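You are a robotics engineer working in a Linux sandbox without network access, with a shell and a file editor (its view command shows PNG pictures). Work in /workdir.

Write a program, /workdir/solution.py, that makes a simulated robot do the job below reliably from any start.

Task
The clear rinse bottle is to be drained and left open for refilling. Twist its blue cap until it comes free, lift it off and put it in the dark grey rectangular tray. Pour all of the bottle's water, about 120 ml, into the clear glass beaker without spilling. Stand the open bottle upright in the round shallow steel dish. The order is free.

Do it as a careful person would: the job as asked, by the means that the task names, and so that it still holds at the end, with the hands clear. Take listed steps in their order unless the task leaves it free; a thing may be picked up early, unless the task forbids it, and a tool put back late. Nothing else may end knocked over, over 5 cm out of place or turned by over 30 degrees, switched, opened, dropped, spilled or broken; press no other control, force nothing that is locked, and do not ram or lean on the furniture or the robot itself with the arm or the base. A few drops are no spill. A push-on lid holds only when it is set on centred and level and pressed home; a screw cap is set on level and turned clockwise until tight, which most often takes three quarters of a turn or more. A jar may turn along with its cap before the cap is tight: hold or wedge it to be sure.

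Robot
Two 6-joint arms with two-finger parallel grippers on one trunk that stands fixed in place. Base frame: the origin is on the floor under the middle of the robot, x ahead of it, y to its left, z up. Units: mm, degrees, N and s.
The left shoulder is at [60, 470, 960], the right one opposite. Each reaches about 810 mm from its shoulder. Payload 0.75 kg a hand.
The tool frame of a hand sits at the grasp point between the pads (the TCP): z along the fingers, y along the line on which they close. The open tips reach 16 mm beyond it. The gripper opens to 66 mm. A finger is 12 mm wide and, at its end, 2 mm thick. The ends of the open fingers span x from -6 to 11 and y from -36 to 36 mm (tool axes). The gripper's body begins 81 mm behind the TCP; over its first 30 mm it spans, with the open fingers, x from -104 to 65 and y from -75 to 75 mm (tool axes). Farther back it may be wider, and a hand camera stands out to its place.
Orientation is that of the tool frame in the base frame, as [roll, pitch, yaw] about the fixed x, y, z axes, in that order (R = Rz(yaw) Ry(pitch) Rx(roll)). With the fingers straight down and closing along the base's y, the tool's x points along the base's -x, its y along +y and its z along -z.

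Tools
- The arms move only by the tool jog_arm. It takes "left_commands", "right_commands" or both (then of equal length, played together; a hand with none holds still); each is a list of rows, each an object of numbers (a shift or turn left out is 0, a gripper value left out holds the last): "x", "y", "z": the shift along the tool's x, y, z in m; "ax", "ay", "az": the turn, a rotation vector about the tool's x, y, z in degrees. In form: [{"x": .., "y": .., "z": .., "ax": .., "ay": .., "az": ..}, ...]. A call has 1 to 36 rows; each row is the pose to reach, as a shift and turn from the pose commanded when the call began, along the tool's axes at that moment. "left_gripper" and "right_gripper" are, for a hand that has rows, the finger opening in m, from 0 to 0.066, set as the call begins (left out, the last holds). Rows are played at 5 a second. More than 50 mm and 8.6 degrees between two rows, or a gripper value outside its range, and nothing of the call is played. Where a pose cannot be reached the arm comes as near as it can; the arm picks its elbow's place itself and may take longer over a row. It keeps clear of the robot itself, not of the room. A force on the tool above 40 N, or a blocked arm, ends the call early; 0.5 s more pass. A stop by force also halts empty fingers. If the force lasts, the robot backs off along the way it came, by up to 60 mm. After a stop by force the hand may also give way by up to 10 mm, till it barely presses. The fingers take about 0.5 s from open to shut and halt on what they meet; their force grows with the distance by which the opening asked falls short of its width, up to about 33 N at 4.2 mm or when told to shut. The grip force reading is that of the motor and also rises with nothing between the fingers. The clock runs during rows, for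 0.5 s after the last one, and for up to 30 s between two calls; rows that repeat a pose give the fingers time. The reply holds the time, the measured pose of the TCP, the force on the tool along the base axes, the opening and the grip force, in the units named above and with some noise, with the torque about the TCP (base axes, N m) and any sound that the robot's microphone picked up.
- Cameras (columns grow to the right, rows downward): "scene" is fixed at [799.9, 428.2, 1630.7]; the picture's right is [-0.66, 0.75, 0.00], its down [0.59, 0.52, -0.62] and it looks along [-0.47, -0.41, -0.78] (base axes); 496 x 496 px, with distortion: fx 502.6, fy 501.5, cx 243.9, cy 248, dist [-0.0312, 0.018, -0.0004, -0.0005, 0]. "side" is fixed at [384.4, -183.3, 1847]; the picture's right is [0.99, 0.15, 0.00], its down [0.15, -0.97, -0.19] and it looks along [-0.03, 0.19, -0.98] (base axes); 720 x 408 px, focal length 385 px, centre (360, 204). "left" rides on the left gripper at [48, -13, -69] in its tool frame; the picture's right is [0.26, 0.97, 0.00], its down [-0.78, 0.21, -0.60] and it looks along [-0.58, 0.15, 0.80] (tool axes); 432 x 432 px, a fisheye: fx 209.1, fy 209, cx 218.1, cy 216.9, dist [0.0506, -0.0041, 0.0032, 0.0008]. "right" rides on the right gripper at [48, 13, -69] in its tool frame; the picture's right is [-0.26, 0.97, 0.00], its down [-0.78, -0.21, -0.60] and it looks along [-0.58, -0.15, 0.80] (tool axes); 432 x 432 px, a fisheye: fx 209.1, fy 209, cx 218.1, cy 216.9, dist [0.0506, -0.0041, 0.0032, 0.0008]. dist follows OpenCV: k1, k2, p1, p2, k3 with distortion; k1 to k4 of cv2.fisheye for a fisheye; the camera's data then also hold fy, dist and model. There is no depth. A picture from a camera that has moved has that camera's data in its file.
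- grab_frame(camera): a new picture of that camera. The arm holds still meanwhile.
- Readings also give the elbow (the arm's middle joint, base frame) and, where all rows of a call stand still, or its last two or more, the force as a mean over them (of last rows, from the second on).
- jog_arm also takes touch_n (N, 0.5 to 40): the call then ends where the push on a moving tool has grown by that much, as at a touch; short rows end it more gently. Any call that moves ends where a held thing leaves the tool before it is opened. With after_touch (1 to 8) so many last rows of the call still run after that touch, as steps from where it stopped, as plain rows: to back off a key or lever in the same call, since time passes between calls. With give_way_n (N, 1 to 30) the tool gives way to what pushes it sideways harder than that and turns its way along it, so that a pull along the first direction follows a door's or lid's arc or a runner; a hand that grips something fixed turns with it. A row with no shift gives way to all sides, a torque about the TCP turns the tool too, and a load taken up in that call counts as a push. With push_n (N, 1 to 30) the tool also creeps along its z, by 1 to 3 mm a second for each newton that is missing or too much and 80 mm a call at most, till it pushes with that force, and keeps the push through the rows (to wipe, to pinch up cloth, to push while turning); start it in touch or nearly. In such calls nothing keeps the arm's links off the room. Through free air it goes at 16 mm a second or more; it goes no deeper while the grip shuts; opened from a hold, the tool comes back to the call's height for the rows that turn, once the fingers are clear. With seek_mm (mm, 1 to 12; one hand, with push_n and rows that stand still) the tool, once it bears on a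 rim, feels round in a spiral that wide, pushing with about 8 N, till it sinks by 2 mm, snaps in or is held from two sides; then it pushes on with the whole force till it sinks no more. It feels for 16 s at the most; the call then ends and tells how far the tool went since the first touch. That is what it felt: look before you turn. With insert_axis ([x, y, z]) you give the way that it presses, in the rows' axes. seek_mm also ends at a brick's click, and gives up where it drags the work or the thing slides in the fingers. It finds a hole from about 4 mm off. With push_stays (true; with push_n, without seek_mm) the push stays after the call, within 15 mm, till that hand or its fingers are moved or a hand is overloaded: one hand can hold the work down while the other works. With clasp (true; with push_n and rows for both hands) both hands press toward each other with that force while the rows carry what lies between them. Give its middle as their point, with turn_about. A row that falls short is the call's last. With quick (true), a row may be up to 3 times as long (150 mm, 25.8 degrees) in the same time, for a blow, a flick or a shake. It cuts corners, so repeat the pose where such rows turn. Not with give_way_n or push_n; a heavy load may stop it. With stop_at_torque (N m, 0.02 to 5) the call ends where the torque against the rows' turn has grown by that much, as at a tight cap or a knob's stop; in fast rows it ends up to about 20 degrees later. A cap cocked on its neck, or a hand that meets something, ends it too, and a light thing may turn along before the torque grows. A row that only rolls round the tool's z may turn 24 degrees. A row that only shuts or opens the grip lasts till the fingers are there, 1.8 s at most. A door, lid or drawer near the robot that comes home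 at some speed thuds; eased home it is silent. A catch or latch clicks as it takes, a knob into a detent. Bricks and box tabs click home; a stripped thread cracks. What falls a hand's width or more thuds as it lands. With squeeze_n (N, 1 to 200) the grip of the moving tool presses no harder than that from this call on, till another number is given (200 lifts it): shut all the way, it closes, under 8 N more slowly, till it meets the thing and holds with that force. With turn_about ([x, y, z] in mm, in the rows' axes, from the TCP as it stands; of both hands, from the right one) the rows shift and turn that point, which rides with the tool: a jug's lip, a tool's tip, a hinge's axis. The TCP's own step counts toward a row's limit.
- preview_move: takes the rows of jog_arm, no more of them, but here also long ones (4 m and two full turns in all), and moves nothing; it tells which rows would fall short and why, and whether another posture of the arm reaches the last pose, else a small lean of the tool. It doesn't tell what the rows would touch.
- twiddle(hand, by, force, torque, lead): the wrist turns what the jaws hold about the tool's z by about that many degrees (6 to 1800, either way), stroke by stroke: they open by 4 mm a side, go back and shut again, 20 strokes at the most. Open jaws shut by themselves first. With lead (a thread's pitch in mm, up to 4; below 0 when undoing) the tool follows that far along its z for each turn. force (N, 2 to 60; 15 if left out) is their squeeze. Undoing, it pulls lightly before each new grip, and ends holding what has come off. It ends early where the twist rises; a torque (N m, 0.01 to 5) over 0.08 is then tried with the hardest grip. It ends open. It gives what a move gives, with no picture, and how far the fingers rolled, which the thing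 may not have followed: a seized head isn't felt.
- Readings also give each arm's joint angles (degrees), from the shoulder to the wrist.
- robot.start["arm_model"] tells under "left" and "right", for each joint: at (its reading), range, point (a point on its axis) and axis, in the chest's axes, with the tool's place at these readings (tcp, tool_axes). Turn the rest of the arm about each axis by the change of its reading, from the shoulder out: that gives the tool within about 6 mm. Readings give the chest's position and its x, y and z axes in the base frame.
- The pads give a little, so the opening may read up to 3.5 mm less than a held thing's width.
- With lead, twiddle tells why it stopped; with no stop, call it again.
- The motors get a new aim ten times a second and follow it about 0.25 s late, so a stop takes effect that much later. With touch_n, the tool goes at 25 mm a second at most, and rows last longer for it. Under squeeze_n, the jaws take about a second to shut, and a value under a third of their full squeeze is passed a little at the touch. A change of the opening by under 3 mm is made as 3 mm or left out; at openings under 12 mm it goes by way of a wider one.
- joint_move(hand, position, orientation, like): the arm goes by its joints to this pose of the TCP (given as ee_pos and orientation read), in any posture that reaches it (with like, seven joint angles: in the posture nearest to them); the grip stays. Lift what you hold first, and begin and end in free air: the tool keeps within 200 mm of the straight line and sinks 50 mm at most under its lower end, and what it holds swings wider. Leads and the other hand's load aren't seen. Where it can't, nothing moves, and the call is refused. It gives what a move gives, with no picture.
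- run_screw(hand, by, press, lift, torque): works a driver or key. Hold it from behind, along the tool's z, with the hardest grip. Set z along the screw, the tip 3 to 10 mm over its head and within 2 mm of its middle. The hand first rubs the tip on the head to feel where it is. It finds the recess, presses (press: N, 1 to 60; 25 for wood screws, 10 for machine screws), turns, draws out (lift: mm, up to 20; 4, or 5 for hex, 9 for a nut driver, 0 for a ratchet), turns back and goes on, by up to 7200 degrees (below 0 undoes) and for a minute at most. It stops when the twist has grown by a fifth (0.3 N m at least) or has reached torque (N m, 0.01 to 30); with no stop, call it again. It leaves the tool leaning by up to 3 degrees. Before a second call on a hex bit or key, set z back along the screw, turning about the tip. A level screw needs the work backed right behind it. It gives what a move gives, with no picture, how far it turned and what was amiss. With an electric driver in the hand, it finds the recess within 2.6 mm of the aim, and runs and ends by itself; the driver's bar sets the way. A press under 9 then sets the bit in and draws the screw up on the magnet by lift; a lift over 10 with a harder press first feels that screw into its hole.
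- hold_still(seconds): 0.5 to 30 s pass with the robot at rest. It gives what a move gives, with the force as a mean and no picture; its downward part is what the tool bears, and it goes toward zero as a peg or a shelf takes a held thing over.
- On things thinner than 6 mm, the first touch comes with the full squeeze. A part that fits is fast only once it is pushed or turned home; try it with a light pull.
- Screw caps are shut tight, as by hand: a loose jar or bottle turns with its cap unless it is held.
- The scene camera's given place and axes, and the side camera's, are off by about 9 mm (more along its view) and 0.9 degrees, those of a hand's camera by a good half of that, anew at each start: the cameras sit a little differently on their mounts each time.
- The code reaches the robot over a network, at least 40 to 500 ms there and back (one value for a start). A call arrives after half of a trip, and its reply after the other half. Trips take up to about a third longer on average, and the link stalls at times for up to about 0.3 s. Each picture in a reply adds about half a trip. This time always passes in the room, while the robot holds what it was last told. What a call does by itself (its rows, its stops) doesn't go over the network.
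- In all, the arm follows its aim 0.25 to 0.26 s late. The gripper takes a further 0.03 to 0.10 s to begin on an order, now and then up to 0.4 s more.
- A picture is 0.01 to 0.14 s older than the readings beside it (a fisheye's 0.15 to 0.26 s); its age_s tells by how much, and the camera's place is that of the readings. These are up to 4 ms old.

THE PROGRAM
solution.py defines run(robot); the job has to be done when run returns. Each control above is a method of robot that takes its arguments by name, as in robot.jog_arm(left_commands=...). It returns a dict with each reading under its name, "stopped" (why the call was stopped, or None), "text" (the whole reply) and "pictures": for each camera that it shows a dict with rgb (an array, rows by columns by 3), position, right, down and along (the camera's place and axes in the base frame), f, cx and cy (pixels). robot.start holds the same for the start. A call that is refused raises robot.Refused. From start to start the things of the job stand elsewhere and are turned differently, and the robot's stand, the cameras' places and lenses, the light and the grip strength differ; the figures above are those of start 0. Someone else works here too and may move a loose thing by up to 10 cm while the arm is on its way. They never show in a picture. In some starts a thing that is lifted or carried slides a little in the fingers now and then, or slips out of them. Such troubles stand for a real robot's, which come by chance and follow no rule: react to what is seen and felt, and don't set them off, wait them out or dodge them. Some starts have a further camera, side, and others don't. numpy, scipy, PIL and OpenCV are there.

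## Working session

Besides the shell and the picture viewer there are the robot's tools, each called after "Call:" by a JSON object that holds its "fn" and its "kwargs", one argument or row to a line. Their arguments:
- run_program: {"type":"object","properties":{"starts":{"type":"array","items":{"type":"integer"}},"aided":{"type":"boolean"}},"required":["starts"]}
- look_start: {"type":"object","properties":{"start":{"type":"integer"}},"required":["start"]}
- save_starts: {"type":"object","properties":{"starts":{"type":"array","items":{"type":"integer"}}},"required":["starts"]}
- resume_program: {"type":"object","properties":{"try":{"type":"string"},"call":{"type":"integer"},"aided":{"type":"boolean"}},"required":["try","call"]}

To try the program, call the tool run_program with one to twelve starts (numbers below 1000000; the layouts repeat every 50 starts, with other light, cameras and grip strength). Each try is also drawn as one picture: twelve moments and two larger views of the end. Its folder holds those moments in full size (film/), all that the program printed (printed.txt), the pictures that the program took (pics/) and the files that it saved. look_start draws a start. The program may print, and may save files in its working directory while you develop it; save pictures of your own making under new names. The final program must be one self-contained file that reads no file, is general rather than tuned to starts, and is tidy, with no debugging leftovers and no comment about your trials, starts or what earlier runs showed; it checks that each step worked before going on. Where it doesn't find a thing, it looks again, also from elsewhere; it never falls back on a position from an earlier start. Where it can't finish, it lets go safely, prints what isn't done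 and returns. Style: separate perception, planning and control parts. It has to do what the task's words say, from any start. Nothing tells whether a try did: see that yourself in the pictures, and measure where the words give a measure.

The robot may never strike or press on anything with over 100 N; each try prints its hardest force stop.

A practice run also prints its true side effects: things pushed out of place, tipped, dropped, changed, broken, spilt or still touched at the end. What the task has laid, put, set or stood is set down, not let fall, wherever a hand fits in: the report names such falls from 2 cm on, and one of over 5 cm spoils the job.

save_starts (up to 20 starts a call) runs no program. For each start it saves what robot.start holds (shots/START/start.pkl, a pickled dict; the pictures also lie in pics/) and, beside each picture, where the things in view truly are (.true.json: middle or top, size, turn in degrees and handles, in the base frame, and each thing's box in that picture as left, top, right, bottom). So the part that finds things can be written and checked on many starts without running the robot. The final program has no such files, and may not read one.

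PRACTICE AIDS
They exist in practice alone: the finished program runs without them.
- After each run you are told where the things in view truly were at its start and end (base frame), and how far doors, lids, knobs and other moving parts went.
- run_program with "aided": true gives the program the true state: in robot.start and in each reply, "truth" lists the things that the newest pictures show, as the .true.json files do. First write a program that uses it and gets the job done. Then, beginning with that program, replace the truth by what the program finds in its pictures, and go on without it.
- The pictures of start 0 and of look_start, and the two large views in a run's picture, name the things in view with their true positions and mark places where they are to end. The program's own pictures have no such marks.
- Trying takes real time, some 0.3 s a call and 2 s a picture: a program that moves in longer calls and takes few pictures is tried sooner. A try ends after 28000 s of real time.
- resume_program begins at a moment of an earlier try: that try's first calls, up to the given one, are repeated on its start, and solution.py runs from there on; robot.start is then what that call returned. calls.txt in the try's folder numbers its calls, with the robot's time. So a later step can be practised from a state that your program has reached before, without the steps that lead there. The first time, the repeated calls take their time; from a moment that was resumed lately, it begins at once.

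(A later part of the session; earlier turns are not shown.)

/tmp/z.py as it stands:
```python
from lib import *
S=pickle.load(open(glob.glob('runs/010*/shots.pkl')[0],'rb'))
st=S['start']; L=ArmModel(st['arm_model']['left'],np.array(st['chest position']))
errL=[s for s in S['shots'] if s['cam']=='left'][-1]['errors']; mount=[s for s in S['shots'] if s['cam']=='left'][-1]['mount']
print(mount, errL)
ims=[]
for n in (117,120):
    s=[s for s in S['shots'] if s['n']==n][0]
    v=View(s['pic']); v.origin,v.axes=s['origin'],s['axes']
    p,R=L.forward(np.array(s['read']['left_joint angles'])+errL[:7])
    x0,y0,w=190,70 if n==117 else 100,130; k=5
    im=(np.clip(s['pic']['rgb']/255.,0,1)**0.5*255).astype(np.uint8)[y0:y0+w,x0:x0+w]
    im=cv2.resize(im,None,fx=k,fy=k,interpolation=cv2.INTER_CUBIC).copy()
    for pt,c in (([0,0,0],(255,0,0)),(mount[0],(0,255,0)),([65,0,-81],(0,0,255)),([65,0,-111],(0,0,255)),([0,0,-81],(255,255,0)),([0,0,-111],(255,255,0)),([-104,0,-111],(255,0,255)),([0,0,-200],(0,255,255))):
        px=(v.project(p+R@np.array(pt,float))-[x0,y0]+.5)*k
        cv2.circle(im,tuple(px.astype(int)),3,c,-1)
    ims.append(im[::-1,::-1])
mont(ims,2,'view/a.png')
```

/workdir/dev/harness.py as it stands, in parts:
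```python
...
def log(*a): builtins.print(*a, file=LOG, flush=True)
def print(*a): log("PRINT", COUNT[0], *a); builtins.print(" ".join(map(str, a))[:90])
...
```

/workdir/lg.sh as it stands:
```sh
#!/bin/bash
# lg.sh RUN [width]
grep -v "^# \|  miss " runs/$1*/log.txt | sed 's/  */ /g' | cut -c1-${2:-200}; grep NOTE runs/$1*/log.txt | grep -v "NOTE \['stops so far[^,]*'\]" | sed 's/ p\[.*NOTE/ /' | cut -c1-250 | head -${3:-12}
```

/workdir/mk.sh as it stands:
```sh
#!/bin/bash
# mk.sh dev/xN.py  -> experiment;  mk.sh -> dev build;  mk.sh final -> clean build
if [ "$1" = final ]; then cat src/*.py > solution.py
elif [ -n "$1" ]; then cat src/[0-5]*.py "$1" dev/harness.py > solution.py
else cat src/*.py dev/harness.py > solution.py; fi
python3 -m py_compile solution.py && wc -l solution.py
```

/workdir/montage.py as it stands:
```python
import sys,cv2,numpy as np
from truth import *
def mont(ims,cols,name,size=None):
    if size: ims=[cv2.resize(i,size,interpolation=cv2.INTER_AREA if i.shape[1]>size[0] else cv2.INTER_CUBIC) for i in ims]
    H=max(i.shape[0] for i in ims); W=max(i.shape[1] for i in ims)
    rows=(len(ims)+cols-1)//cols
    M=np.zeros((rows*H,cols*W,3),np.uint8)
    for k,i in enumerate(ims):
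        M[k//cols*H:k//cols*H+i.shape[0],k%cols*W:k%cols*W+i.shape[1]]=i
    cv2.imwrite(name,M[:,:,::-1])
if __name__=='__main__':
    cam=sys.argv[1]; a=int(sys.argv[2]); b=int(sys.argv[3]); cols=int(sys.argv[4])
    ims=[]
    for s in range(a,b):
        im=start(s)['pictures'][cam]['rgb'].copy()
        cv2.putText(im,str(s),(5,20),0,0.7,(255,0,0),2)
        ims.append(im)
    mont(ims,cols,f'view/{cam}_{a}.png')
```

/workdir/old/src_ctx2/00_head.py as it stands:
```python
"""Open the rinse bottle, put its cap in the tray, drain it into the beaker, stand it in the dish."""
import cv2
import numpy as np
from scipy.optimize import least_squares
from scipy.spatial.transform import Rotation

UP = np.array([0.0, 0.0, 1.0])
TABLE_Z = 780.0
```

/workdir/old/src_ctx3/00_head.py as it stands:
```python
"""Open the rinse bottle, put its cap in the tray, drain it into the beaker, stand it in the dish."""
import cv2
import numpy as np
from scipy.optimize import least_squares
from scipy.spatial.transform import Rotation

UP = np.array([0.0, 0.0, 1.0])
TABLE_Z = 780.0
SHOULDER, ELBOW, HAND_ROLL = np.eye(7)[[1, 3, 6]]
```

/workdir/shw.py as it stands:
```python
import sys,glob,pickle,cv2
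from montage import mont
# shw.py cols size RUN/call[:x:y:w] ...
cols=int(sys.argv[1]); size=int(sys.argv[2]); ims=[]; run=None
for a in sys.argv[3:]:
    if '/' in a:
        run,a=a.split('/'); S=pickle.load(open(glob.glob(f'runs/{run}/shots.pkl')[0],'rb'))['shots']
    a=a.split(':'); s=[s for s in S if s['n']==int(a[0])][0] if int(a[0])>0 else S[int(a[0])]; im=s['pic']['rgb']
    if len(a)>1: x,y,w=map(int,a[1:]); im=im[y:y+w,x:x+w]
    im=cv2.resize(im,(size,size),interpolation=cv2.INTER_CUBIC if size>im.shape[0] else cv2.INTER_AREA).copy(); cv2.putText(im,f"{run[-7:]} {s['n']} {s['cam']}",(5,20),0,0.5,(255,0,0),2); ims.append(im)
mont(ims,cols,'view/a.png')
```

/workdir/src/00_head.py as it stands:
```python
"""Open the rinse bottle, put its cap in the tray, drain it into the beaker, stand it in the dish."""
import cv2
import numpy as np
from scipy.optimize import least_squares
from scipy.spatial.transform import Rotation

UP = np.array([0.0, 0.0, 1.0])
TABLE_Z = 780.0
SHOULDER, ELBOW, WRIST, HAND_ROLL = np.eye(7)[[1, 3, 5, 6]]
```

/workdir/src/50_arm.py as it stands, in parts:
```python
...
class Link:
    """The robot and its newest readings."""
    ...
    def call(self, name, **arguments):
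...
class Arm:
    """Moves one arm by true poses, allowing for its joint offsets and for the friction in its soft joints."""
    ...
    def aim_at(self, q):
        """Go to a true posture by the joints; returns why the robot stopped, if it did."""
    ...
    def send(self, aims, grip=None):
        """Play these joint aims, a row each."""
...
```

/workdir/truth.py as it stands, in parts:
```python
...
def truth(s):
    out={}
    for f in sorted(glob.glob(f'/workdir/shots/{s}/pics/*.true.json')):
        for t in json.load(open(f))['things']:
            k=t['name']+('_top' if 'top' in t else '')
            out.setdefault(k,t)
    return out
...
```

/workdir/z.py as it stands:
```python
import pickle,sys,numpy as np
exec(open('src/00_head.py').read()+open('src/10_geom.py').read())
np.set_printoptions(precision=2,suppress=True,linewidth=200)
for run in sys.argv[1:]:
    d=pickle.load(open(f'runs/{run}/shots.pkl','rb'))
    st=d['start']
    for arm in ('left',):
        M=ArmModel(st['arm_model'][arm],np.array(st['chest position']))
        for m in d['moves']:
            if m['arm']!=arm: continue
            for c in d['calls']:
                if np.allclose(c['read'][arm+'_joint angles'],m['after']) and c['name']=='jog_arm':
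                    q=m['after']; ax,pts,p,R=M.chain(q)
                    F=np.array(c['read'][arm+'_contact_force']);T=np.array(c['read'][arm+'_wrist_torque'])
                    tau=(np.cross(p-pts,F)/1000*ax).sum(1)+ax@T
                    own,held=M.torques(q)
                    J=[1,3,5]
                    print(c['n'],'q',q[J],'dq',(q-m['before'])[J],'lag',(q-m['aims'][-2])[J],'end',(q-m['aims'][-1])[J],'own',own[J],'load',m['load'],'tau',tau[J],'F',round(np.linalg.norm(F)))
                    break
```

```bash
cd /workdir; for r in 017_start23 017_start6 017_start10 017_start7; do echo $r; python3 z.py $r | awk '{print}' | python3 -c "
import sys,re
for l in sys.stdin:
    v=[float(x) for x in re.findall(r'-?\d+\.?\d*',l)]
    if v[4]<-0.05 : print('  n',int(v[0]),'q1',v[1],'q3',v[2],'dq',v[4],v[5],'lag',v[7],v[8],'own',v[13],'load',v[16],'F',v[-1])
"; done; cat > z2.py <<'EOF'
import json,glob,numpy as np
from truth import *
EOF
head -30 truth.py
```

```text
017_start23
  n 2 q1 14.5 q3 57.6 dq -6.3 0.0 lag 1.22 0.34 own 7.06 load 0.0 F 14.0
  n 4 q1 9.3 q3 66.3 dq -5.2 -0.1 lag 1.07 0.24 own 6.54 load 0.0 F 4.0
  n 25 q1 14.5 q3 117.5 dq -0.1 -0.5 lag 2.31 0.44 own 6.83 load 0.0 F 8.0
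  n 35 q1 31.9 q3 90.2 dq -14.3 -0.7 lag 4.04 0.51 own 9.06 load 0.2 F 5.0
  n 91 q1 6.1 q3 127.4 dq -33.6 56.6 lag 2.71 -0.04 own 5.78 load 0.2 F 3.0
  n 121 q1 62.0 q3 49.1 dq -0.1 -0.1 lag 2.59 0.88 own 11.36 load 0.2 F 7.0
  n 136 q1 63.7 q3 49.3 dq -0.1 0.1 lag 5.32 0.26 own 11.37 load 0.08 F 7.0
  n 137 q1 63.6 q3 49.0 dq -0.1 -0.3 lag 5.22 0.42 own 11.38 load 0.08 F 11.0
  n 143 q1 63.4 q3 49.6 dq -0.1 -0.3 lag 5.06 1.01 own 11.36 load 0.08 F 11.0
  n 149 q1 63.2 q3 49.0 dq -0.1 -0.9 lag 5.46 0.74 own 11.37 load 0.08 F 9.0
  n 162 q1 62.7 q3 48.7 dq -0.1 -2.6 lag 5.53 0.52 own 11.38 load 0.08 F 16.0
  n 175 q1 62.2 q3 48.7 dq -0.1 -2.0 lag 5.98 0.49 own 11.37 load 0.08 F 22.0
  n 186 q1 61.8 q3 48.2 dq -0.1 -1.5 lag 5.58 -0.05 own 11.38 load 0.08 F 6.0
  n 200 q1 61.3 q3 49.2 dq -0.1 0.1 lag 5.08 0.68 own 11.35 load 0.08 F 16.0
  n 206 q1 61.1 q3 48.9 dq -0.1 -0.4 lag 5.3 0.55 own 11.35 load 0.08 F 8.0
  n 216 q1 60.7 q3 50.0 dq -0.1 -0.4 lag 4.9 1.69 own 11.32 load 0.08 F 9.0
017_start6
  n 2 q1 9.1 q3 63.9 dq -7.6 0.0 lag 1.03 0.34 own 6.45 load 0.0 F 2.0
  n 26 q1 22.5 q3 113.7 dq -0.3 -0.1 lag 2.25 0.36 own 7.5 load 0.0 F 3.0
  n 34 q1 29.9 q3 95.5 dq -15.4 0.0 lag 3.33 1.27 own 8.74 load 0.2 F 7.0
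  n 92 q1 49.7 q3 75.6 dq -0.2 0.3 lag 3.79 0.15 own 10.28 load 0.2 F 7.0
  n 94 q1 49.6 q3 75.8 dq -0.1 0.2 lag 3.78 0.28 own 10.27 load 0.2 F 6.0
  n 101 q1 49.9 q3 75.9 dq -1.9 0.4 lag 3.52 0.16 own 10.27 load 0.08 F 7.0
  n 102 q1 43.9 q3 75.6 dq -6.0 -0.3 lag 3.19 1.27 own 10.11 load 0.08 F 6.0
  n 105 q1 43.7 q3 65.8 dq -0.2 -9.8 lag 3.46 0.71 own 10.42 load 0.08 F 4.0
  n 106 q1 7.8 q3 127.4 dq -35.9 61.6 lag 2.59 -0.08 own 5.9 load 0.08 F 6.0
  n 107 q1 -3.1 q3 147.2 dq -10.9 19.8 lag 1.46 -0.02 own 3.9 load 0.08 F 3.0
  n 111 q1 13.2 q3 148.2 dq -0.8 0.0 lag 1.36 0.21 own 4.76 load 0.08 F 2.0
  n 122 q1 5.9 q3 148.0 dq -20.3 1.1 lag 1.6 0.61 own 4.4 load 0.0 F 6.0
  n 123 q1 -12.9 q3 142.3 dq -18.8 -5.7 lag 1.39 0.82 own 3.43 load 0.0 F 5.0
017_start10
  n 2 q1 9.2 q3 61.6 dq -8.9 -0.1 lag 1.1 0.23 own 6.41 load 0.0 F 12.0
  n 23 q1 3.9 q3 134.6 dq -0.4 0.0 lag 1.74 0.43 own 5.25 load 0.0 F 2.0
  n 33 q1 21.7 q3 109.5 dq -17.3 -0.3 lag 3.21 1.08 own 7.66 load 0.2 F 6.0
  n 94 q1 59.7 q3 55.5 dq -0.1 0.6 lag 4.57 0.3 own 11.16 load 0.2 F 9.0
  n 96 q1 59.5 q3 55.4 dq -0.2 -0.1 lag 4.62 0.74 own 11.16 load 0.2 F 17.0
  n 103 q1 59.0 q3 55.8 dq -2.3 0.7 lag 3.66 0.45 own 11.14 load 0.08 F 5.0
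  n 104 q1 54.1 q3 55.2 dq -4.9 -0.6 lag 3.79 1.09 own 11.06 load 0.08 F 4.0
  n 107 q1 48.1 q3 55.2 dq -6.0 0.0 lag 3.68 0.57 own 10.84 load 0.08 F 9.0
  n 108 q1 48.0 q3 64.7 dq -0.1 9.5 lag 2.03 0.07 own 10.61 load 0.08 F 5.0
  n 109 q1 42.2 q3 64.7 dq -5.8 0.0 lag 3.65 0.56 own 10.35 load 0.08 F 5.0
  n 110 q1 42.1 q3 74.4 dq -0.1 9.7 lag 2.02 0.12 own 10.08 load 0.08 F 4.0
  n 112 q1 7.1 q3 127.2 dq -35.8 59.9 lag 2.46 -0.16 own 5.86 load 0.08 F 5.0
  n 113 q1 1.5 q3 140.8 dq -5.6 13.6 lag 2.1 -0.32 own 4.75 load 0.08 F 4.0
  n 125 q1 7.8 q3 141.5 dq -18.3 0.7 lag 1.78 0.68 own 5.1 load 0.0 F 4.0
  n 126 q1 -7.5 q3 136.5 dq -15.3 -5.0 lag 1.73 0.82 own 4.32 load 0.0 F 5.0
017_start7
  n 34 q1 22.5 q3 107.7 dq -17.4 -0.1 lag 3.07 1.06 own 7.79 load 0.2 F 6.0
  n 73 q1 9.5 q3 124.7 dq -33.4 57.6 lag 2.74 -0.01 own 6.15 load 0.2 F 9.0
  n 103 q1 39.1 q3 102.9 dq -2.3 -0.1 lag 2.44 0.52 own 8.69 load 0.08 F 5.0
  n 104 q1 29.1 q3 102.4 dq -10.0 -0.5 lag 3.22 0.88 own 8.34 load 0.08 F 8.0
  n 107 q1 28.9 q3 94.0 dq -0.2 -8.5 lag 3.16 1.02 own 8.74 load 0.08 F 6.0
  n 108 q1 9.4 q3 125.1 dq -19.5 31.1 lag 2.29 0.08 own 6.12 load 0.08 F 5.0
  n 109 q1 0.1 q3 144.4 dq -9.3 19.3 lag 2.21 -0.26 own 4.45 load 0.08 F 6.0
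  n 120 q1 5.7 q3 145.2 dq -19.7 1.0 lag 1.74 0.77 own 4.74 load 0.0 F 5.0
  n 121 q1 -11.7 q3 139.9 dq -17.4 -5.3 lag 1.39 1.07 own 3.82 load 0.0 F 3.0
import json,glob,pickle,os
import numpy as np
def truth(s):
    out={}
    for f in sorted(glob.glob(f'/workdir/shots/{s}/pics/*.true.json')):
        for t in json.load(open(f))['things']:
            k=t['name']+('_top' if 'top' in t else '')
            out.setdefault(k,t)
    return out
def start(s): return pickle.load(open(f'/workdir/shots/{s}/start.pkl','rb'))
if __name__=='__main__':
  for s in range(60):
    if not os.path.exists(f'shots/{s}'): continue
    t=truth(s); d=start(s)
    print(s,[c for c in d['pictures']][3:], ' | '.join(f"{k[-6:]} {[int(x) for x in v['centre']]} {[int(x) for x in v.get('size',[])]}"+(f" y{v['yaw']:.0f}" if 'tray' in k else '') for k,v in sorted(t.items()) if 'centre' in v))
```

```bash
cd /workdir; cat > z2.py <<'EOF'
import json,glob,numpy as np
from truth import *
D=[]
for s in range(50):
    t=truth(s)
    g=lambda k: np.array(t[k]['centre'][:2]) if k in t else np.array([np.nan]*2)
    L=np.array([60,470]);R=np.array([60,-470])
    D.append([s,*g('lab beaker'),np.linalg.norm(g('lab beaker')-L),np.linalg.norm(g('lab beaker')-R),*g('lab bottle'),np.linalg.norm(g('lab bottle')-L),np.linalg.norm(g('lab bottle')-R),*g('steel parts dish'),np.linalg.norm(g('steel parts dish')-L),*g('cap tray'),np.linalg.norm(g('lab beaker')-g('lab bottle'))])
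D=np.array(D); np.set_printoptions(precision=0,suppress=True,linewidth=200,threshold=9999)
print('s beaker xy dL dR | bottle xy dL dR | dish xy dL | tray xy | b-b')
print(D[np.argsort(-D[:,3])])
EOF
python3 z2.py; ./lg.sh 017_start7 170 1 | sed -n '/STEP pour/,$p'
```

```text
s beaker xy dL dR | bottle xy dL dR | dish xy dL | tray xy | b-b
[[   8.  471. -213.  797.  485.  505.   18.  634.  660.  403.  192.  442.  471. -419.  233.]
 [  23.  479. -165.  761.  518.  484.    0.  633.  633.  457.  210.  475.  416. -456.  165.]
 [  10.  420. -172.  736.  467.  413.   32.  563.  614.  405.  231.  420.  485. -351.  204.]
 [  38.  543.  -83.  734.  619.  406.   82.  520.  651.  487.  304.  458.   nan   nan  214.]
 [   5.  429. -159.  729.  483.  374.  -30.  590.  541.  463.  280.  446.  327. -394.  140.]
 [  18.  407. -163.  722.  463.  418.  -39.  622.  560.  389.  114.  485.  468. -445.  124.]
 [  11.  395. -169.  721.  450.  316.   31.  508.  563.  356.  246.  371.  309. -367.  215.]
 [   3.  509.  -79.  709.  595.  415.   86.  523.  660.  340.  291.  332.  381. -330.  190.]
 [  17.  533.  -54.  706.  630.  401.   -4.  584.  577.  393.  324.  364.  441. -413.  141.]
 [  29.  513.  -67.  703.  606.  538.   90.  611.  736.   nan   nan   nan   nan   nan  159.]
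 [  14.  426. -129.  702.  500.  513.   10.  646.  660.  400.  331.  367.  369. -324.  164.]
 [  39.  454. -102.  695.  539.  505.   34.  623.  672.   nan   nan   nan  431. -384.  145.]
 [   6.  448. -103.  692.  534.  482.   15.  621.  643.  361.  244.  376.  388. -373.  123.]
 [   0.  488.  -69.  688.  587.  565.  152.  597.  801.  442.  316.  412.  406. -272.  234.]
 [   2.  436. -105.  687.  524.  476.    5.  624.  631.  402.  303.  381.  470. -357.  117.]
 [  22.  515.  -38.  682.  627.  527.   49.  629.  698.   nan   nan   nan  431. -202.   88.]
 [  41.  493.  -51.  677.  603.  434.  116.  515.  695.  380.  399.  328.  379. -328.  177.]
 [  42.  516.  -28.  675.  635.  482.   81.  574.  694.  401.  282.  389.  428. -234.  114.]
 [  21.  448.  -75.  669.  554.  431.   61.  552.  648.  428.  342.  390.  355. -370.  137.]
 [  25.  510.  -10.  658.  644.  351.   -9.  560.  545.   nan   nan   nan  406. -317.  159.]
 [  43.  481.  -34.  657.  606.  466.  173.  503.  760.  422.  382.  373.   nan   nan  208.]
 [  19.  505.   -9.  654.  641.  392.  138.  470.  693.  366.  329.  337.  391. -351.  185.]
 [  12.  355. -110.  651.  465.  373.  116.  473.  664.  428.  374.  380.  443. -282.  227.]
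 [  16.  346. -114.  650.  457.  507.  -30.  671.  627.  426.  241.  432.  366. -304.  182.]
 [  30.  431.  -59.  646.  554.  375.  143.  454.  689.  378.  296.  362.  399. -370.  210.]
 [   4.  385.  -79.  638.  508.  446.   65.  559.  660.  468.  234.  471.  405. -329.  156.]
 [  46.  342.  -87.  624.  476.  319.   47.  496.  578.  309.  241.  338.  345. -377.  136.]
 [   9.  376.  -67.  623.  512.  426.   74.  539.  656.  383.  431.  325.  336. -326.  150.]
 [  35.  406.  -45.  620.  548.  431.   74.  543.  658.  484.  309.  454.  381. -245.  122.]
 [  45.  313.  -95.  619.  452.  418.   71.  536.  649.  324.  234.  354.  329. -316.  196.]
 [  37.  404.  -44.  618.  548.  521.   43.  628.  690.  383.  258.  386.  387. -353.  146.]
 [   1.  380.  -57.  617.  522.  358.  122.  458.  663.  397.  331.  365.  366. -388.  180.]
 [  15.  397.  -46.  616.  542.  357.  102.  473.  645.  388.  395.  336.  390. -251.  153.]
 [  20.  445.   -4.  611.  604.  435.  129.  507.  707.  354.  326.  327.  376. -315.  133.]
 [  24.  410.  -25.  606.  566.  338.  136.  435.  667.  410.  357.  368.  434. -255.  176.]
 [  31.  425.   -8.  601.  589.  378.  135.  462.  683.  442.  276.  428.  408. -326.  151.]
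 [  28.  312.  -71.  597.  472.  355.   43.  519.  592.  342.  274.  343.  324. -441.  122.]
 [  13.  395.  -22.  595.  559.  382.  103.  488.  657.  310.  270.  320.  328. -382.  126.]
 [  36.  421.   -1.  593.  592.  370.  123.  465.  669.  453.  459.  393.  513. -279.  134.]
 [   7.  334.  -55.  592.  497.  500.  105.  572.  724.   nan   nan   nan  416. -256.  231.]
 [  44.  453.   27.  592.  634.  543.  140.  585.  778.  402.  359.  360.  379. -348.  144.]
 [  26.  332.  -48.  585.  502.  444.   13.  597.  617.  354.  241.  373.   nan   nan  128.]
 [  47.  463.   46.  585.  655.  299.  131.  415.  647.  358.  279.  354.  359. -380.  185.]
 [  34.  308.  -59.  584.  480.  437.   14.  592.  614.  295.  157.  391.  392. -343.  148.]
 [  49.  277.  -63.  575.  461.  345.   61.  499.  603.  292.  268.  308.  319. -219.  141.]
 [  33.  427.   27.  575.  618.  305.   11.  520.  540.  287.  216.  341.  336. -280.  123.]
 [  40.  343.  -27.  572.  526.  386.  160.  450.  709.  389.  388.  339.  366. -339.  192.]
 [  48.  415.   25.  569.  609.  455.  139.  515.  726.  437.  302.  413.  333. -275.  121.]
 [  32.  340.  -22.  566.  528.  465.   56.  579.  664.  385.  286.  373.   nan   nan  147.]
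 [  27.  347.    6.  546.  556.  336.  153.  420.  681.  399.  395.  347.  322. -294.  147.]]
STEP pour 87 232.1
 LIP 91 tilt 50 50 fwd/side/up [ -9.5 -10.7 140.4] mouth err [-13. 1.5 -12.7]
 seen 91 beaker [315.4 -53.6 877. ] q0.90 shown1.00 sur 0.4 0.8 -> [316.2 -53.3 874.8] err [-17.8 1.7]
 LIP 93 tilt 61 61 fwd/side/up [-7.5 -6. 61.7] mouth err [-11.6 4. -13.7]
 seen 93 beaker [315.5 -54.6 875.9] q0.82 shown1.00 sur 0.2 0.5 -> [316.2 -53.4 874.8] err [-17.8 1.6]
pour: rim [-0.6 -1.1 1. ] 0.8203395207722982 mouth [-9.5 -1.6 13.6] 0.8541666666666666 face 15.040067876488685
 LIP 95 tilt 66 66 fwd/side/up [-8. 1. 53.7] mouth err [-10.4 4.6 -14.8]
 seen 95 beaker [314.8 -55.9 877.1] q0.75 shown1.00 sur 0.6 0.9 -> [316.1 -53.8 874.8] err [-18.9 2.2]
pour: rim [-1.2 -2.1 2. ] 0.75 mouth [-10.1 -1. 13.5] 0.8541666666666666 face 15.419962497438835
 TRUTH 96 lab beaker table [334. -55. 827.] -> table [337. -57. 828.] tilt 0 w 61.9 65.8
 TRUTH 97 lab beaker table [337. -57. 828.] -> table [340. -53. 829.] tilt 4 w 61.9 65.8
 LIP 98 tilt 90 90 fwd/side/up [ 7.8 -1.4 43.8] mouth err [ -3.8 8. -17.2]
 TRUTH 99 lab beaker table [340. -53. 829.] -> table [343. -50. 831.] tilt 6 w 61.9 65.8
 TRUTH 100 lab bottle left [ 12. -3.6 -19.7] -> left [ 9.1 0.8 -19.4] tilt 136 w 61.9 65.8
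 TRUTH 100 lab beaker table [343. -50. 831.] -> table [343. -48. 827.] tilt 0 w 61.9 65.8
 LIP 102 tilt 136 136 fwd/side/up [24.2 -1.8 21.8] mouth err [ 8.4 15.5 -12.5]
 TRUTH 103 lab beaker table [343. -48. 827.] -> table [334. -59. 827.] tilt 0 w 61.9 65.8
 TRUTH 107 lab bottle left [ 9.1 0.8 -19.4] -> left [ 12.5 -3.5 -19.6] tilt 0 w 61.9 65.8
STEP stand_bottle 108 307.9
 TRUTH 119 lab bottle left [ 12.5 -3.5 -19.6] -> table [432. 299. 862.] tilt 0 w 66.0 65.8
 seen 123 bottle in the dish [434.3 299.2 930.8] q0.96 shown1.00 sur 0.2 inf NEW -> [434.5 299.2 930.1] err [2.5 0.2]
 seen 123 dish [413.5 291.7 819.7] q0.57 shown1.00 sur 0.4 0.4 -> [412.5 292.1 821.9] err [ 3.5 -2.9]
PRINT 123 Done: the cap is in the tray, the water in the beaker and the open bottle in the dish.
END 123 cap-tray [1. 2. 5.] bottle-dish [23. 4. 61.] tilt 0
```

```bash
cd /workdir; ./lg.sh 017_start7 170 1 | sed -n '1,/STEP pour/p'; grep "^# " runs/017_start7/log.txt | sed -n '88,104p' | sed 's/NOTE.*//' | cut -c1-175; python3 shw.py 4 400 017_start7/91 95 98 102
```

```text
STEP survey 0 0.0
 FOLD 0 right 48 9.0 [ 0. -9.2 0. 14.8 0. -5.6 0. ]
 seen 7 dish [404.5 289.7 820.1] q0.78 shown1.00 sur 0.2 inf NEW -> [405.6 289. 822. ] err [-3.4 -6. ]
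 seen 9 capped bottle [497.8 110.5 901.8] q0.98 shown1.00 sur 0.5 inf NEW -> [506.7 109.5 909.5] err [6.7 4.5]
 seen 10 tray [ 437.5 -260.6 802.6] q1.00 shown1.00 sur 0.1 inf NEW -> [ 438.6 -259.6 804. ] err [22.6 -3.6]
 seen 12 dish [417.2 293.8 825.2] q0.73 shown1.00 sur 0.4 0.4 -> [419.9 294.2 822.1] err [10.9 -0.8]
 seen 15 beaker [346.5 -40.4 881. ] q0.94 shown1.00 sur 0.7 inf NEW -> [337.4 -43.4 875.1] err [ 3.4 11.6]
 seen 15 tray [ 423.5 -238.4 809. ] q1.00 shown1.00 sur 0.4 1.4 -> [ 399.1 -246.4 804. ] err [-16.9 9.6]
 seen 17 beaker [317.4 -50.5 873.6] q0.92 shown1.00 sur 0.3 0.8 -> [317.1 -53.6 874.9] err [-16.9 1.4]
 seen 19 tray [ 399.7 -249.9 805.7] q0.91 shown1.00 sur 0.4 0.5 -> [ 400.4 -247.8 804.1] err [-15.6 8.2]
STEP take_bottle 20 39.5
 seen 22 capped bottle [508.1 104.3 911.9] q0.97 shown1.00 sur 0.4 0.9 -> [507.5 101.9 909.5] err [ 7.5 -3.1]
 seen 26 capped bottle [504.1 103.2 915. ] q0.93 shown1.00 sur 1.0 1.5 -> [500.8 107.1 909.5] err [0.8 2.1]
 seen 28 capped bottle [501.3 107.2 909.7] q0.75 shown1.00 sur 0.1 0.3 -> [501.4 106.9 909.5] err [1.4 1.9]
 seen 30 capped bottle [502. 106. 909.4] q0.86 shown1.00 sur 0.0 0.5 -> [501.8 106.1 909.5] err [1.8 1.1]
 TRUTH 33 lab bottle table [500. 105. 848.] -> left [ 12. -3.6 -19.7] tilt 0 w 62.1 66.0
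STEP unscrew 34 72.9
cap in hand [ 334.1 -128.7 1035.7] moved [-21.2 1.6 3.4] 1.0 1.0 [ 0.3 -3.1 56.9]
cap in hand [ 334. -128. 1036.1] moved [-0.1 0.8 0.4] 1.0 1.0 [ 0. -2. 57.]
 TRUTH 44 cap right [ 1.6 -18.9 12. ] -> right [16.7 -4.7 12. ] tilt 1 w 62.1 46.0
 TRUTH 48 cap right [ 1.2 -17.9 10.2] -> right [16.8 -5.1 10.8] tilt 0 w 62.1 45.0
 TRUTH 52 cap right [ 2.9 -18.3 12.1] -> right [18.8 -5. 12.2] tilt 1 w 62.1 44.7
 TRUTH 56 cap right [ 3.2 -18.3 11.4] -> right [19.2 -4.3 11.2] tilt 0 w 62.1 46.0
 TRUTH 60 cap right [ 3. -18.7 11.2] -> right [18.2 -5.3 12.1] tilt 0 w 62.1 45.5
 TRUTH 64 cap right [ 2.5 -18.6 12.5] -> right [18.2 -5.1 11. ] tilt 1 w 61.9 44.7
 TRUTH 68 cap right [ 2.2 -18.4 13.4] -> right [18.9 -4.3 12.9] tilt 1 w 61.9 45.8
cap_lifts [ 0.1 -0.4 10.7] [-1.1 -0.5 0. ] 45.8
STEP stow_cap 71 186.1
 TRUTH 74 cap right [18.9 -4.3 12.9] -> right [ -9. -14.3 11.6] tilt 0 w 61.9 45.8
cap in hand [ 1.3 0.2 11.1] 0.923651483323839 0.6101694915254238 0.7742773009168777
 seen 75 tray [ 401.1 -250.2 804.7] q1.00 shown0.72 sur 0.2 0.9 -> [ 400.5 -251.3 804.1] err [-15.5 4.7]
cap in hand [ 1.4 0.2 11. ] 0.8960490871120144 0.6271186440677966 0.5403332233657573
 seen 77 tray [ 399.1 -248.8 805.3] q0.69 shown0.63 sur 0.4 1.0 -> [ 399.7 -247.5 804.2] err [-16.3 8.5]
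cap let go [-0.6 0.4 -0.4] 0.9344353110103284
 seen 86 tray [ 400.1 -248. 803. ] q0.95 shown0.93 sur 0.2 0.4 -> [ 399.8 -247.7 804.1] err [-16.2 8.3]
 seen 86 loose cap [ 399.8 -246.8 801.9] q1.00 shown1.00 sur 1.7 1.8 -> [ 400.6 -246.6 795.4] err [-16.4 7.4]
STEP pour 87 232.1
# 88 jog_arm  237.7  l n22 p[450.6 54.2 1004.3] q[50.0 19.7 0.0 114.4 13.9 -42.2 -32.8] F[-10.1 12.9 -0.1] w61.9 g28.1 
# 89 jog_arm  243.1  l n22 p[402.2 -23.4 992.8] q[62.7 28.4 0.0 105.5 30.5 -49.6 -66.3] F[0.4 -2.2 -6.6] w61.9 g27.6 
# 90 joint_move  245.4  r n0 p[271.6 -139.5 1040.9] q[58.5 -15.4 0.0 118.1 -3.4 39.7 1.0] F[8.5 11.1 4.7] w65.8 g0.0 
# 91 grab_frame right   
# 92 jog_arm  251.0  l n17 p[402.0 -23.5 924.1] q[62.6 36.3 0.0 105.5 28.6 -53.3 -74.4] F[0.7 -3.5 -6.3] w61.9 g27.7 
# 93 grab_frame right   
# 94 jog_arm  255.1  l n8 p[409.1 -29.7 921.6] q[62.2 38.6 0.0 103.1 27.5 -54.9 -78.5] F[0.2 -1.8 -5.4] w61.9 g28.0 
# 95 grab_frame right   
# 96 jog_arm  259.1  l n8 p[407.8 -32.4 925.2] q[62.4 39.2 0.0 102.6 26.9 -56.6 -82.3] F[1.9 -4.5 -4.8] w61.9 g27.8 
# 97 jog_arm  265.9  l n28 p[397.7 -38.2 939.6] q[62.5 40.2 0.0 102.7 21.4 -63.2 -98.1] F[0.9 -6.6 -2.1] w61.9 g28.2 
# 98 grab_frame right   
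# 99 jog_arm  272.4  l n23 p[380.2 -49.4 946.6] q[62.4 41.3 0.0 102.8 13.5 -67.8 -118.5] F[0.5 -1.8 3.8] w61.9 g27.5 
# 100 jog_arm  277.9  l n22 p[358.9 -61.4 953.7] q[62.3 41.5 0.0 103.0 5.5 -70.1 -134.7] F[4.2 -8.3 -12.6] w61.9 g27.0 
# 101 hold_still  281.9  
# 102 grab_frame right   
# 103 jog_arm  287.8  l n19 p[409.4 -29.6 922.4] q[62.2 39.1 0.0 102.9 27.3 -56.3 -82.3] F[-1.9 4.9 0.0] w61.9 g27.2 
# 104 jog_arm  291.8  l n15 p[408.6 -28.4 1031.1] q[62.2 29.1 0.0 102.4 27.2 -56.1 -82.3] F[0.3 -2.6 -7.3] w61.9 g27.1 
```

View /workdir/view/a.png

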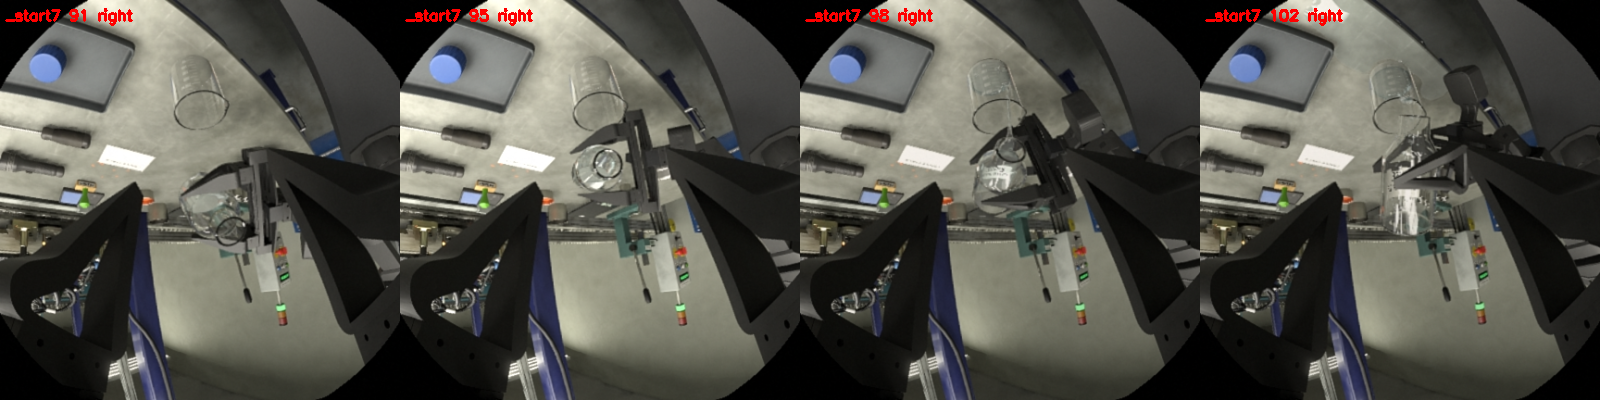

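```bash
cd /workdir; ./lg.sh 017_start11 170 1 | sed -n '1,32p'; ls runs/016_start8; grep grab runs/017_start11/log.txt | head -12; python3 shw.py 4 400 017_start11/24 38 017_start8/23 27
```

```text
STEP survey 0 0.0
 FOLD 1 left 51 9.0 [ 0. -7.1 0. 11.5 0. -4.4 0. ]
 seen 5 dish [352.6 255.4 823.7] q0.77 shown1.00 sur 0.1 inf NEW -> [352.7 256.5 822. ] err [-3.3 10.5]
 seen 7 capped bottle [317.7 33.7 904.5] q0.82 shown1.00 sur 0.5 inf NEW -> [322.4 28.8 909.5] err [ 6.4 -2.2]
 seen 7 beaker [ 410.4 -173.5 870.8] q0.88 shown1.00 sur 0.4 inf NEW -> [ 411.4 -178. 875. ] err [16.4 -9. ]
 seen 8 tray [ 312.1 -362.3 798.9] q0.98 shown0.96 sur 0.5 inf NEW -> [ 308.4 -363.6 804. ] err [-0.6 3.4]
 seen 8 beaker [ 384.9 -164.4 875. ] q0.92 shown1.00 sur 0.0 1.0 -> [ 404.1 -175.7 874.9] err [ 9.1 -6.7]
 seen 10 dish [354.9 250.4 822.9] q0.73 shown1.00 sur 0.1 0.8 -> [357.9 251.1 822.1] err [1.9 5.1]
 seen 13 capped bottle [318. 40.6 916.9] q0.98 shown1.00 sur 0.9 1.6 -> [309.4 25.7 909.6] err [-6.6 -5.3]
 seen 13 beaker [ 398.8 -173.7 875.1] q0.88 shown1.00 sur 0.0 1.3 -> [ 387.3 -176.6 874.5] err [-7.7 -7.6]
 seen 13 tray [ 299.6 -371.9 802.7] q1.00 shown0.48 sur 0.1 1.6 -> [ 296.4 -370.6 804.2] err [-12.6 -3.6]
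 seen 15 beaker [ 391.4 -181.6 874.5] q0.92 shown1.00 sur 0.1 1.9 -> [ 387.7 -180.8 874.4] err [ -7.3 -11.8]
 seen 17 tray [ 291.7 -379.1 803.4] q0.95 shown1.00 sur 0.1 2.0 -> [ 292.1 -376.7 804.2] err [-16.9 -9.7]
STEP take_bottle 18 24.9
 seen 20 capped bottle [311.7 25.3 909.7] q0.85 shown1.00 sur 0.0 0.4 -> [312.4 25.5 909.7] err [-3.6 -5.5]
 seen 23 capped bottle [318.3 27.6 911.5] q0.92 shown1.00 sur 0.6 0.9 -> [310.8 26.5 909.9] err [-5.2 -4.5]
PRINT 25 take_bottle: the bottle is not where it was
STEP recover 25 34.5
STEP take_bottle 32 47.3
 seen 34 capped bottle [311.1 27.5 910.4] q0.81 shown1.00 sur 0.2 0.7 -> [311.6 26.3 909.9] err [-4.4 -4.7]
 seen 37 capped bottle [311.2 26.3 909.1] q0.95 shown1.00 sur 0.1 0.5 -> [311.8 26. 909.9] err [-4.2 -5. ]
PRINT 39 take_bottle: the bottle is not where it was
STEP recover 39 57.3
STEP take_bottle 46 70.0
 seen 48 capped bottle [310.7 24.5 909.4] q0.83 shown1.00 sur 0.0 1.3 -> [310.9 26.3 909.8] err [-5.1 -4.7]
 seen 51 capped bottle [310.1 26.9 909.7] q0.97 shown1.00 sur 0.1 0.5 -> [311. 26.2 909.8] err [-5. -4.8]
PRINT 54 take_bottle: the bottle is not where it was
STEP recover 54 81.3
STEP take_bottle 61 94.0
 seen 63 capped bottle [309.8 27.5 910.5] q0.76 shown1.00 sur 0.2 0.9 -> [311.2 26.5 909.9] err [-4.8 -4.5]
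 seen 66 capped bottle [311.7 25.6 909.7] q0.94 shown1.00 sur 0.1 0.4 -> [311.2 26.5 909.8] err [-4.8 -4.5]
PRINT 68 take_bottle: the bottle is not where it was
calls.txt
film
film.png
log.txt
pics
printed.txt
shots.pkl
solution.py
# 5 grab_frame left   
# 7 grab_frame left   
# 8 grab_frame right   
# 10 grab_frame left   
# 13 grab_frame right   
# 15 grab_frame right   
# 17 grab_frame right   
# 20 grab_frame left   
# 23 grab_frame left   
# 25 grab_frame left   
# 34 grab_frame left   
# 37 grab_frame left   Traceback (most recent call last):
  File "/workdir/shw.py", line 8, in <module>
    a=a.split(':'); s=[s for s in S if s['n']==int(a[0])][0] if int(a[0])>0 else S[int(a[0])]; im=s['pic']['rgb']
                      ~~~~~~~~~~~~~~~~~~~~~~~~~~~~~~~~~~~^^^
IndexError: list index out of range
```

```bash
cd /workdir; cat shw.py; grep grab runs/017_start8/log.txt | sed -n '8,14p'; python3 shw.py 4 400 017_start11/20 23 25 39 017_start8/20 23 27 41
```

```text
import sys,glob,pickle,cv2
from montage import mont
# shw.py cols size RUN/call[:x:y:w] ...
cols=int(sys.argv[1]); size=int(sys.argv[2]); ims=[]; run=None
for a in sys.argv[3:]:
    if '/' in a:
        run,a=a.split('/'); S=pickle.load(open(glob.glob(f'runs/{run}/shots.pkl')[0],'rb'))['shots']
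    a=a.split(':'); s=[s for s in S if s['n']==int(a[0])][0] if int(a[0])>0 else S[int(a[0])]; im=s['pic']['rgb']
    if len(a)>1: x,y,w=map(int,a[1:]); im=im[y:y+w,x:x+w]
    im=cv2.resize(im,(size,size),interpolation=cv2.INTER_CUBIC if size>im.shape[0] else cv2.INTER_AREA).copy(); cv2.putText(im,f"{run[-7:]} {s['n']} {s['cam']}",(5,20),0,0.5,(255,0,0),2); ims.append(im)
mont(ims,cols,'view/a.png')
# 20 grab_frame left   
# 23 grab_frame left   
# 27 grab_frame left   
# 36 grab_frame left   
# 39 grab_frame left   
# 41 grab_frame left   
# 45 grab_frame left   
```

View /workdir/view/a.png

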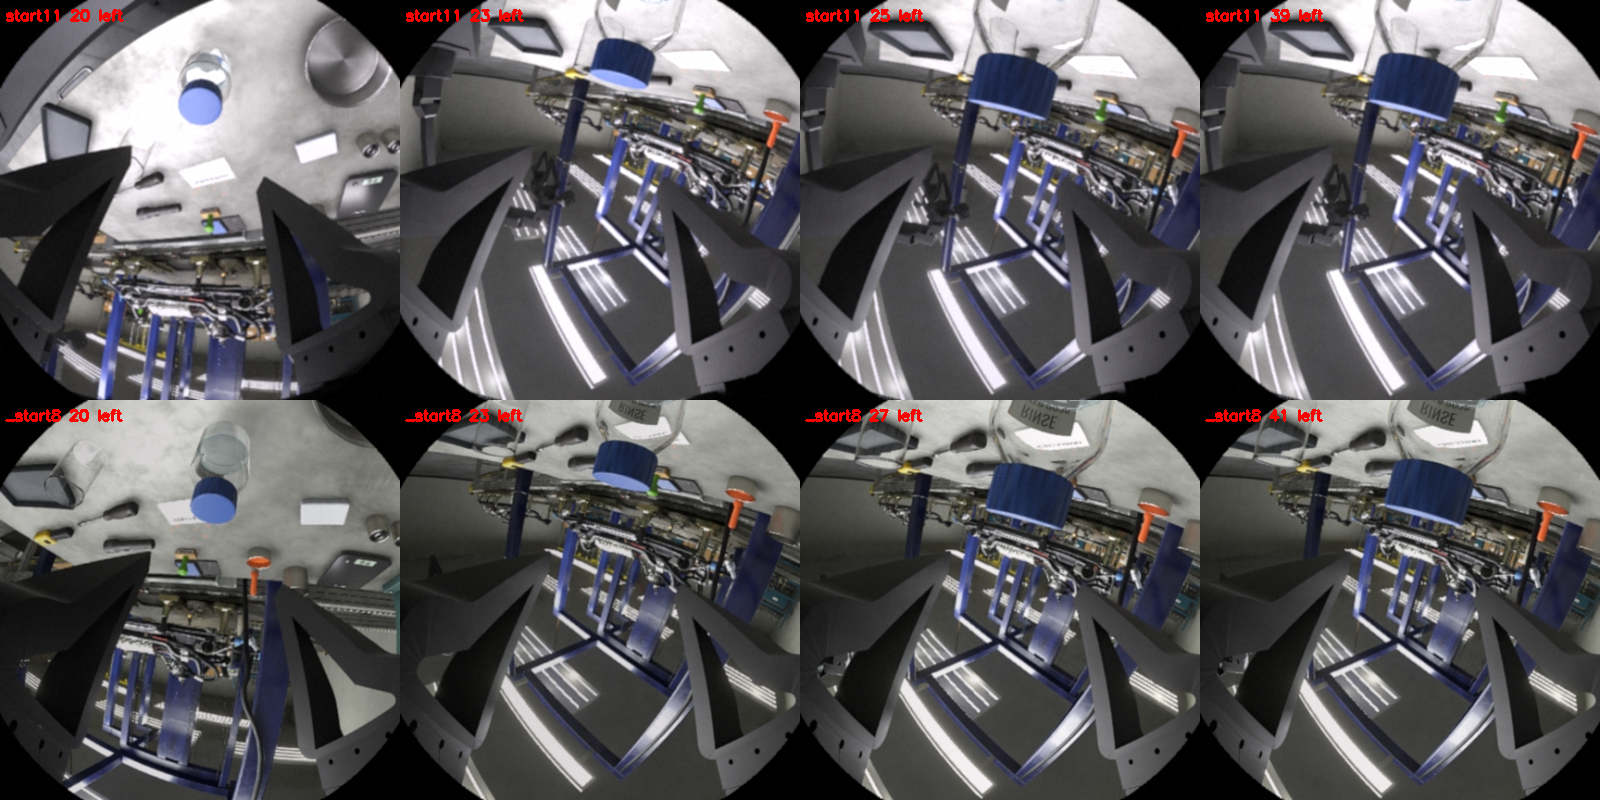

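```bash
cd /workdir; ls dev; sed -n '137,141p' runs/017_start8/calls.txt | cut -c1-150; cat > dev/x20.py <<'EOF'
def run(robot):
    link = Link(robot); L = Arm(link, "left"); L.load = 0.08
    log("keys", [k for k in robot.start if "joint" in k or "model" in k])
    L.aim_at(L.joints)
    v = link.call("grab_frame", camera="left")
    def hold(l1, l3, l5):
        q = L.reading
        a = q - np.array([0, l1, 0, l3, 0, l5, 0])
        try: L.send([a] * 6)
        except Trouble as t: log("STOP", l1, l3, l5, L.reading - q); return
        r = link.readings
        log("H", l1, l3, l5, "moved", (L.reading - q)[[1, 3, 5]], "F", r["left_contact_force"], round(np.linalg.norm(r["left_contact_force"])), "T", r["left_wrist_torque"])
    for l1 in (1.5, 3, 4.2, 5):
        for l3, l5 in ((1.3, 0.3), (0.9, 0.3), (0.5, 0.3), (0.1, 0.3), (0.9, -0.2), (0.9, 0.7)):
            hold(l1, l3, l5)
EOF
./mk.sh dev/x20.py
```

```text
base.py
cam.py
e1.py
e2.py
e3.py
e4.py
edge.py
harness.py
kin.py
vis0.py
x1.py
x2.py
x3.py
137 304.0 s jog_arm
138 307.7 s hold_still
139 307.9 s grab_frame
140 311.2 s jog_arm
141 312.1 s joint_move
1169 solution.py
```

Call:
{"fn": "resume_program", "kwargs": {
  "try": "017_start8",
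  "call": 139
}}

```text
start 8: the program ran to its end; ended at 355 s after 26 calls; force stops 0; side effects: water jug tipped; spilled 49 ml or g; beaker was pushed out of place; water jug is still touched; something was spilt; picture: runs/018_start8/film.png
truly, at the start (base frame, mm): lab bottle middle [505.0, 18.0, 848.0], turned 37.0 degrees; cap middle [505.0, 18.0, 909.0], turned 37.0 degrees; cap tray top [471.0, -419.0, 784.0], turned 66.0 degrees; lab beaker middle [471.0, -213.0, 827.0], turned -109.0 degrees; nut dish top [403.0, 192.0, 794.0], turned -166.0 degrees; steel parts dish middle [403.0, 192.0, 801.0], turned -166.0 degrees; cap tray middle [471.0, -419.0, 792.0], turned 66.0 degrees
truly, at the end (base frame, mm): lab bottle middle [487.0, -110.0, 996.0], turned -140.0 degrees; cap middle [475.0, -420.0, 797.0], turned -4.0 degrees; cap tray top [471.0, -419.0, 784.0], turned 66.0 degrees; lab beaker middle [455.0, -158.0, 827.0], turned -104.0 degrees; nut dish top [403.0, 192.0, 794.0], turned -166.0 degrees; index card middle [660.0, -80.0, 781.0], turned -87.0 degrees; nut driver middle [630.0, -300.0, 795.0], turned -82.0 degrees; cap tray middle [471.0, -419.0, 792.0], turned 66.0 degrees; right bench drawer middle [479.0, -300.0, 673.0], slid to 0.0 (shut 0.0, open 340.0); torch middle [760.0, -300.0, 802.0], turned -96.0 degrees; rubber stamp middle [830.0, -140.0, 819.0], turned -90.0 degrees; steel parts dish middle [403.0, 192.0, 801.0], turned -166.0 degrees; felt wiping block middle [640.0, 190.0, 789.0], turned -80.0 degrees; marking paint tin middle [830.0, 70.0, 796.0], turned -90.0 degrees
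truly, parts that move: right bench drawer slides from 0 (shut) to 340 (open) mm: 0 at the start, 0 to 0 on the way, 0 at the end; left bench drawer slides from 0 (shut) to 340 (open) mm: 0 at the start, 0 to 0 on the way, 0 at the end; scan button slides from 0 (shut) to 3 (open) mm: -0 at the start, -0 to -0 on the way, -0 at the end
```

```bash
cd /workdir; grep -v "^#" runs/018_start8/log.txt | cut -c1-150; python3 shw.py 1 600 018_start8/2
```

```text
keys ['left_joint angles', 'right_joint angles', 'arm_model']
H 1.5 1.3 0.3 moved [ 0.1 -0.1  0.1] F [-11.0, 18.2, 0.9] 21 T [-0.17, -0.05, 0.03]
H 1.5 0.9 0.3 moved [ 0.   0.  -0.1] F [0.4, -1.0, -1.4] 2 T [0.0, 0.02, -0.03]
H 1.5 0.5 0.3 moved [0. 0. 0.] F [-0.4, 2.2, 1.2] 3 T [0.26, 0.29, -0.06]
H 1.5 0.1 0.3 moved [ 0.   0.  -0.1] F [0.1, 0.3, 1.6] 2 T [0.06, 0.06, -0.04]
H 1.5 0.9 -0.2 moved [ 0.  -0.1  0.4] F [-7.5, 10.6, -1.3] 13 T [-0.41, -0.33, 0.04]
H 1.5 0.9 0.7 moved [ 0.  -0.1  0. ] F [-10.9, 16.8, 0.9] 20 T [0.0, 0.11, -0.02]
H 3 1.3 0.3 moved [ 0.  -0.1 -0.1] F [-1.3, -0.1, -8.3] 8 T [-0.18, -0.05, 0.04]
H 3 0.9 0.3 moved [ 0.   0.  -0.1] F [7.0, -10.3, -8.4] 15 T [0.32, 0.29, -0.05]
H 3 0.5 0.3 moved [-0.1  0.1 -0.2] F [11.7, -17.3, -10.8] 24 T [-0.43, -0.21, 0.07]
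H 3 0.1 0.3 moved [0. 0. 0.] F [10.6, -17.2, -9.4] 22 T [-0.15, -0.01, 0.03]
H 3 0.9 -0.2 moved [-0.1  0.   0.5] F [1.4, -2.0, -8.0] 8 T [-0.38, -0.31, 0.02]
H 3 0.9 0.7 moved [ 0.  -0.1 -0.1] F [4.3, -6.2, -6.4] 10 T [0.28, 0.28, -0.07]
H 4.2 1.3 0.3 moved [-0.1  0.  -0.1] F [9.9, -16.4, -15.4] 25 T [-0.06, 0.13, 0.03]
H 4.2 0.9 0.3 moved [-0.1  0.   0. ] F [10.1, -16.4, -13.9] 24 T [0.1, 0.23, -0.03]
H 4.2 0.5 0.3 moved [-0.4  0.1 -0.1] F [17.9, -28.5, -14.3] 37 T [0.24, 0.34, 0.0]
H 4.2 0.1 0.3 moved [-0.4  0.3 -0.1] F [12.4, -19.3, -13.5] 27 T [-0.19, -0.03, 0.04]
H 4.2 0.9 -0.2 moved [-0.3  0.   0.2] F [6.3, -12.5, -12.4] 19 T [-0.24, 0.01, 0.09]
H 4.2 0.9 0.7 moved [-0.2  0.   0. ] F [10.0, -16.2, -13.9] 24 T [0.11, 0.2, 0.0]
H 5 1.3 0.3 moved [ 0.  -0.2 -0.1] F [9.0, -14.7, -17.6] 25 T [-0.27, -0.01, 0.11]
H 5 0.9 0.3 moved [-0.1 -0.1  0. ] F [5.7, -9.0, -15.5] 19 T [-0.04, 0.04, 0.02]
H 5 0.5 0.3 moved [-0.1 -0.1  0.2] F [10.9, -16.5, -16.9] 26 T [-0.37, -0.33, 0.08]
H 5 0.1 0.3 moved [-0.1  0.   0. ] F [10.0, -15.6, -14.9] 24 T [-0.15, -0.11, 0.01]
H 5 0.9 -0.2 moved [-0.1 -0.1  0.5] F [3.9, -5.7, -16.3] 18 T [-0.3, -0.15, 0.06]
H 5 0.9 0.7 moved [-0.1 -0.5  0. ] F [3.9, -6.9, -13.0] 15 T [0.21, 0.36, -0.05]
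```

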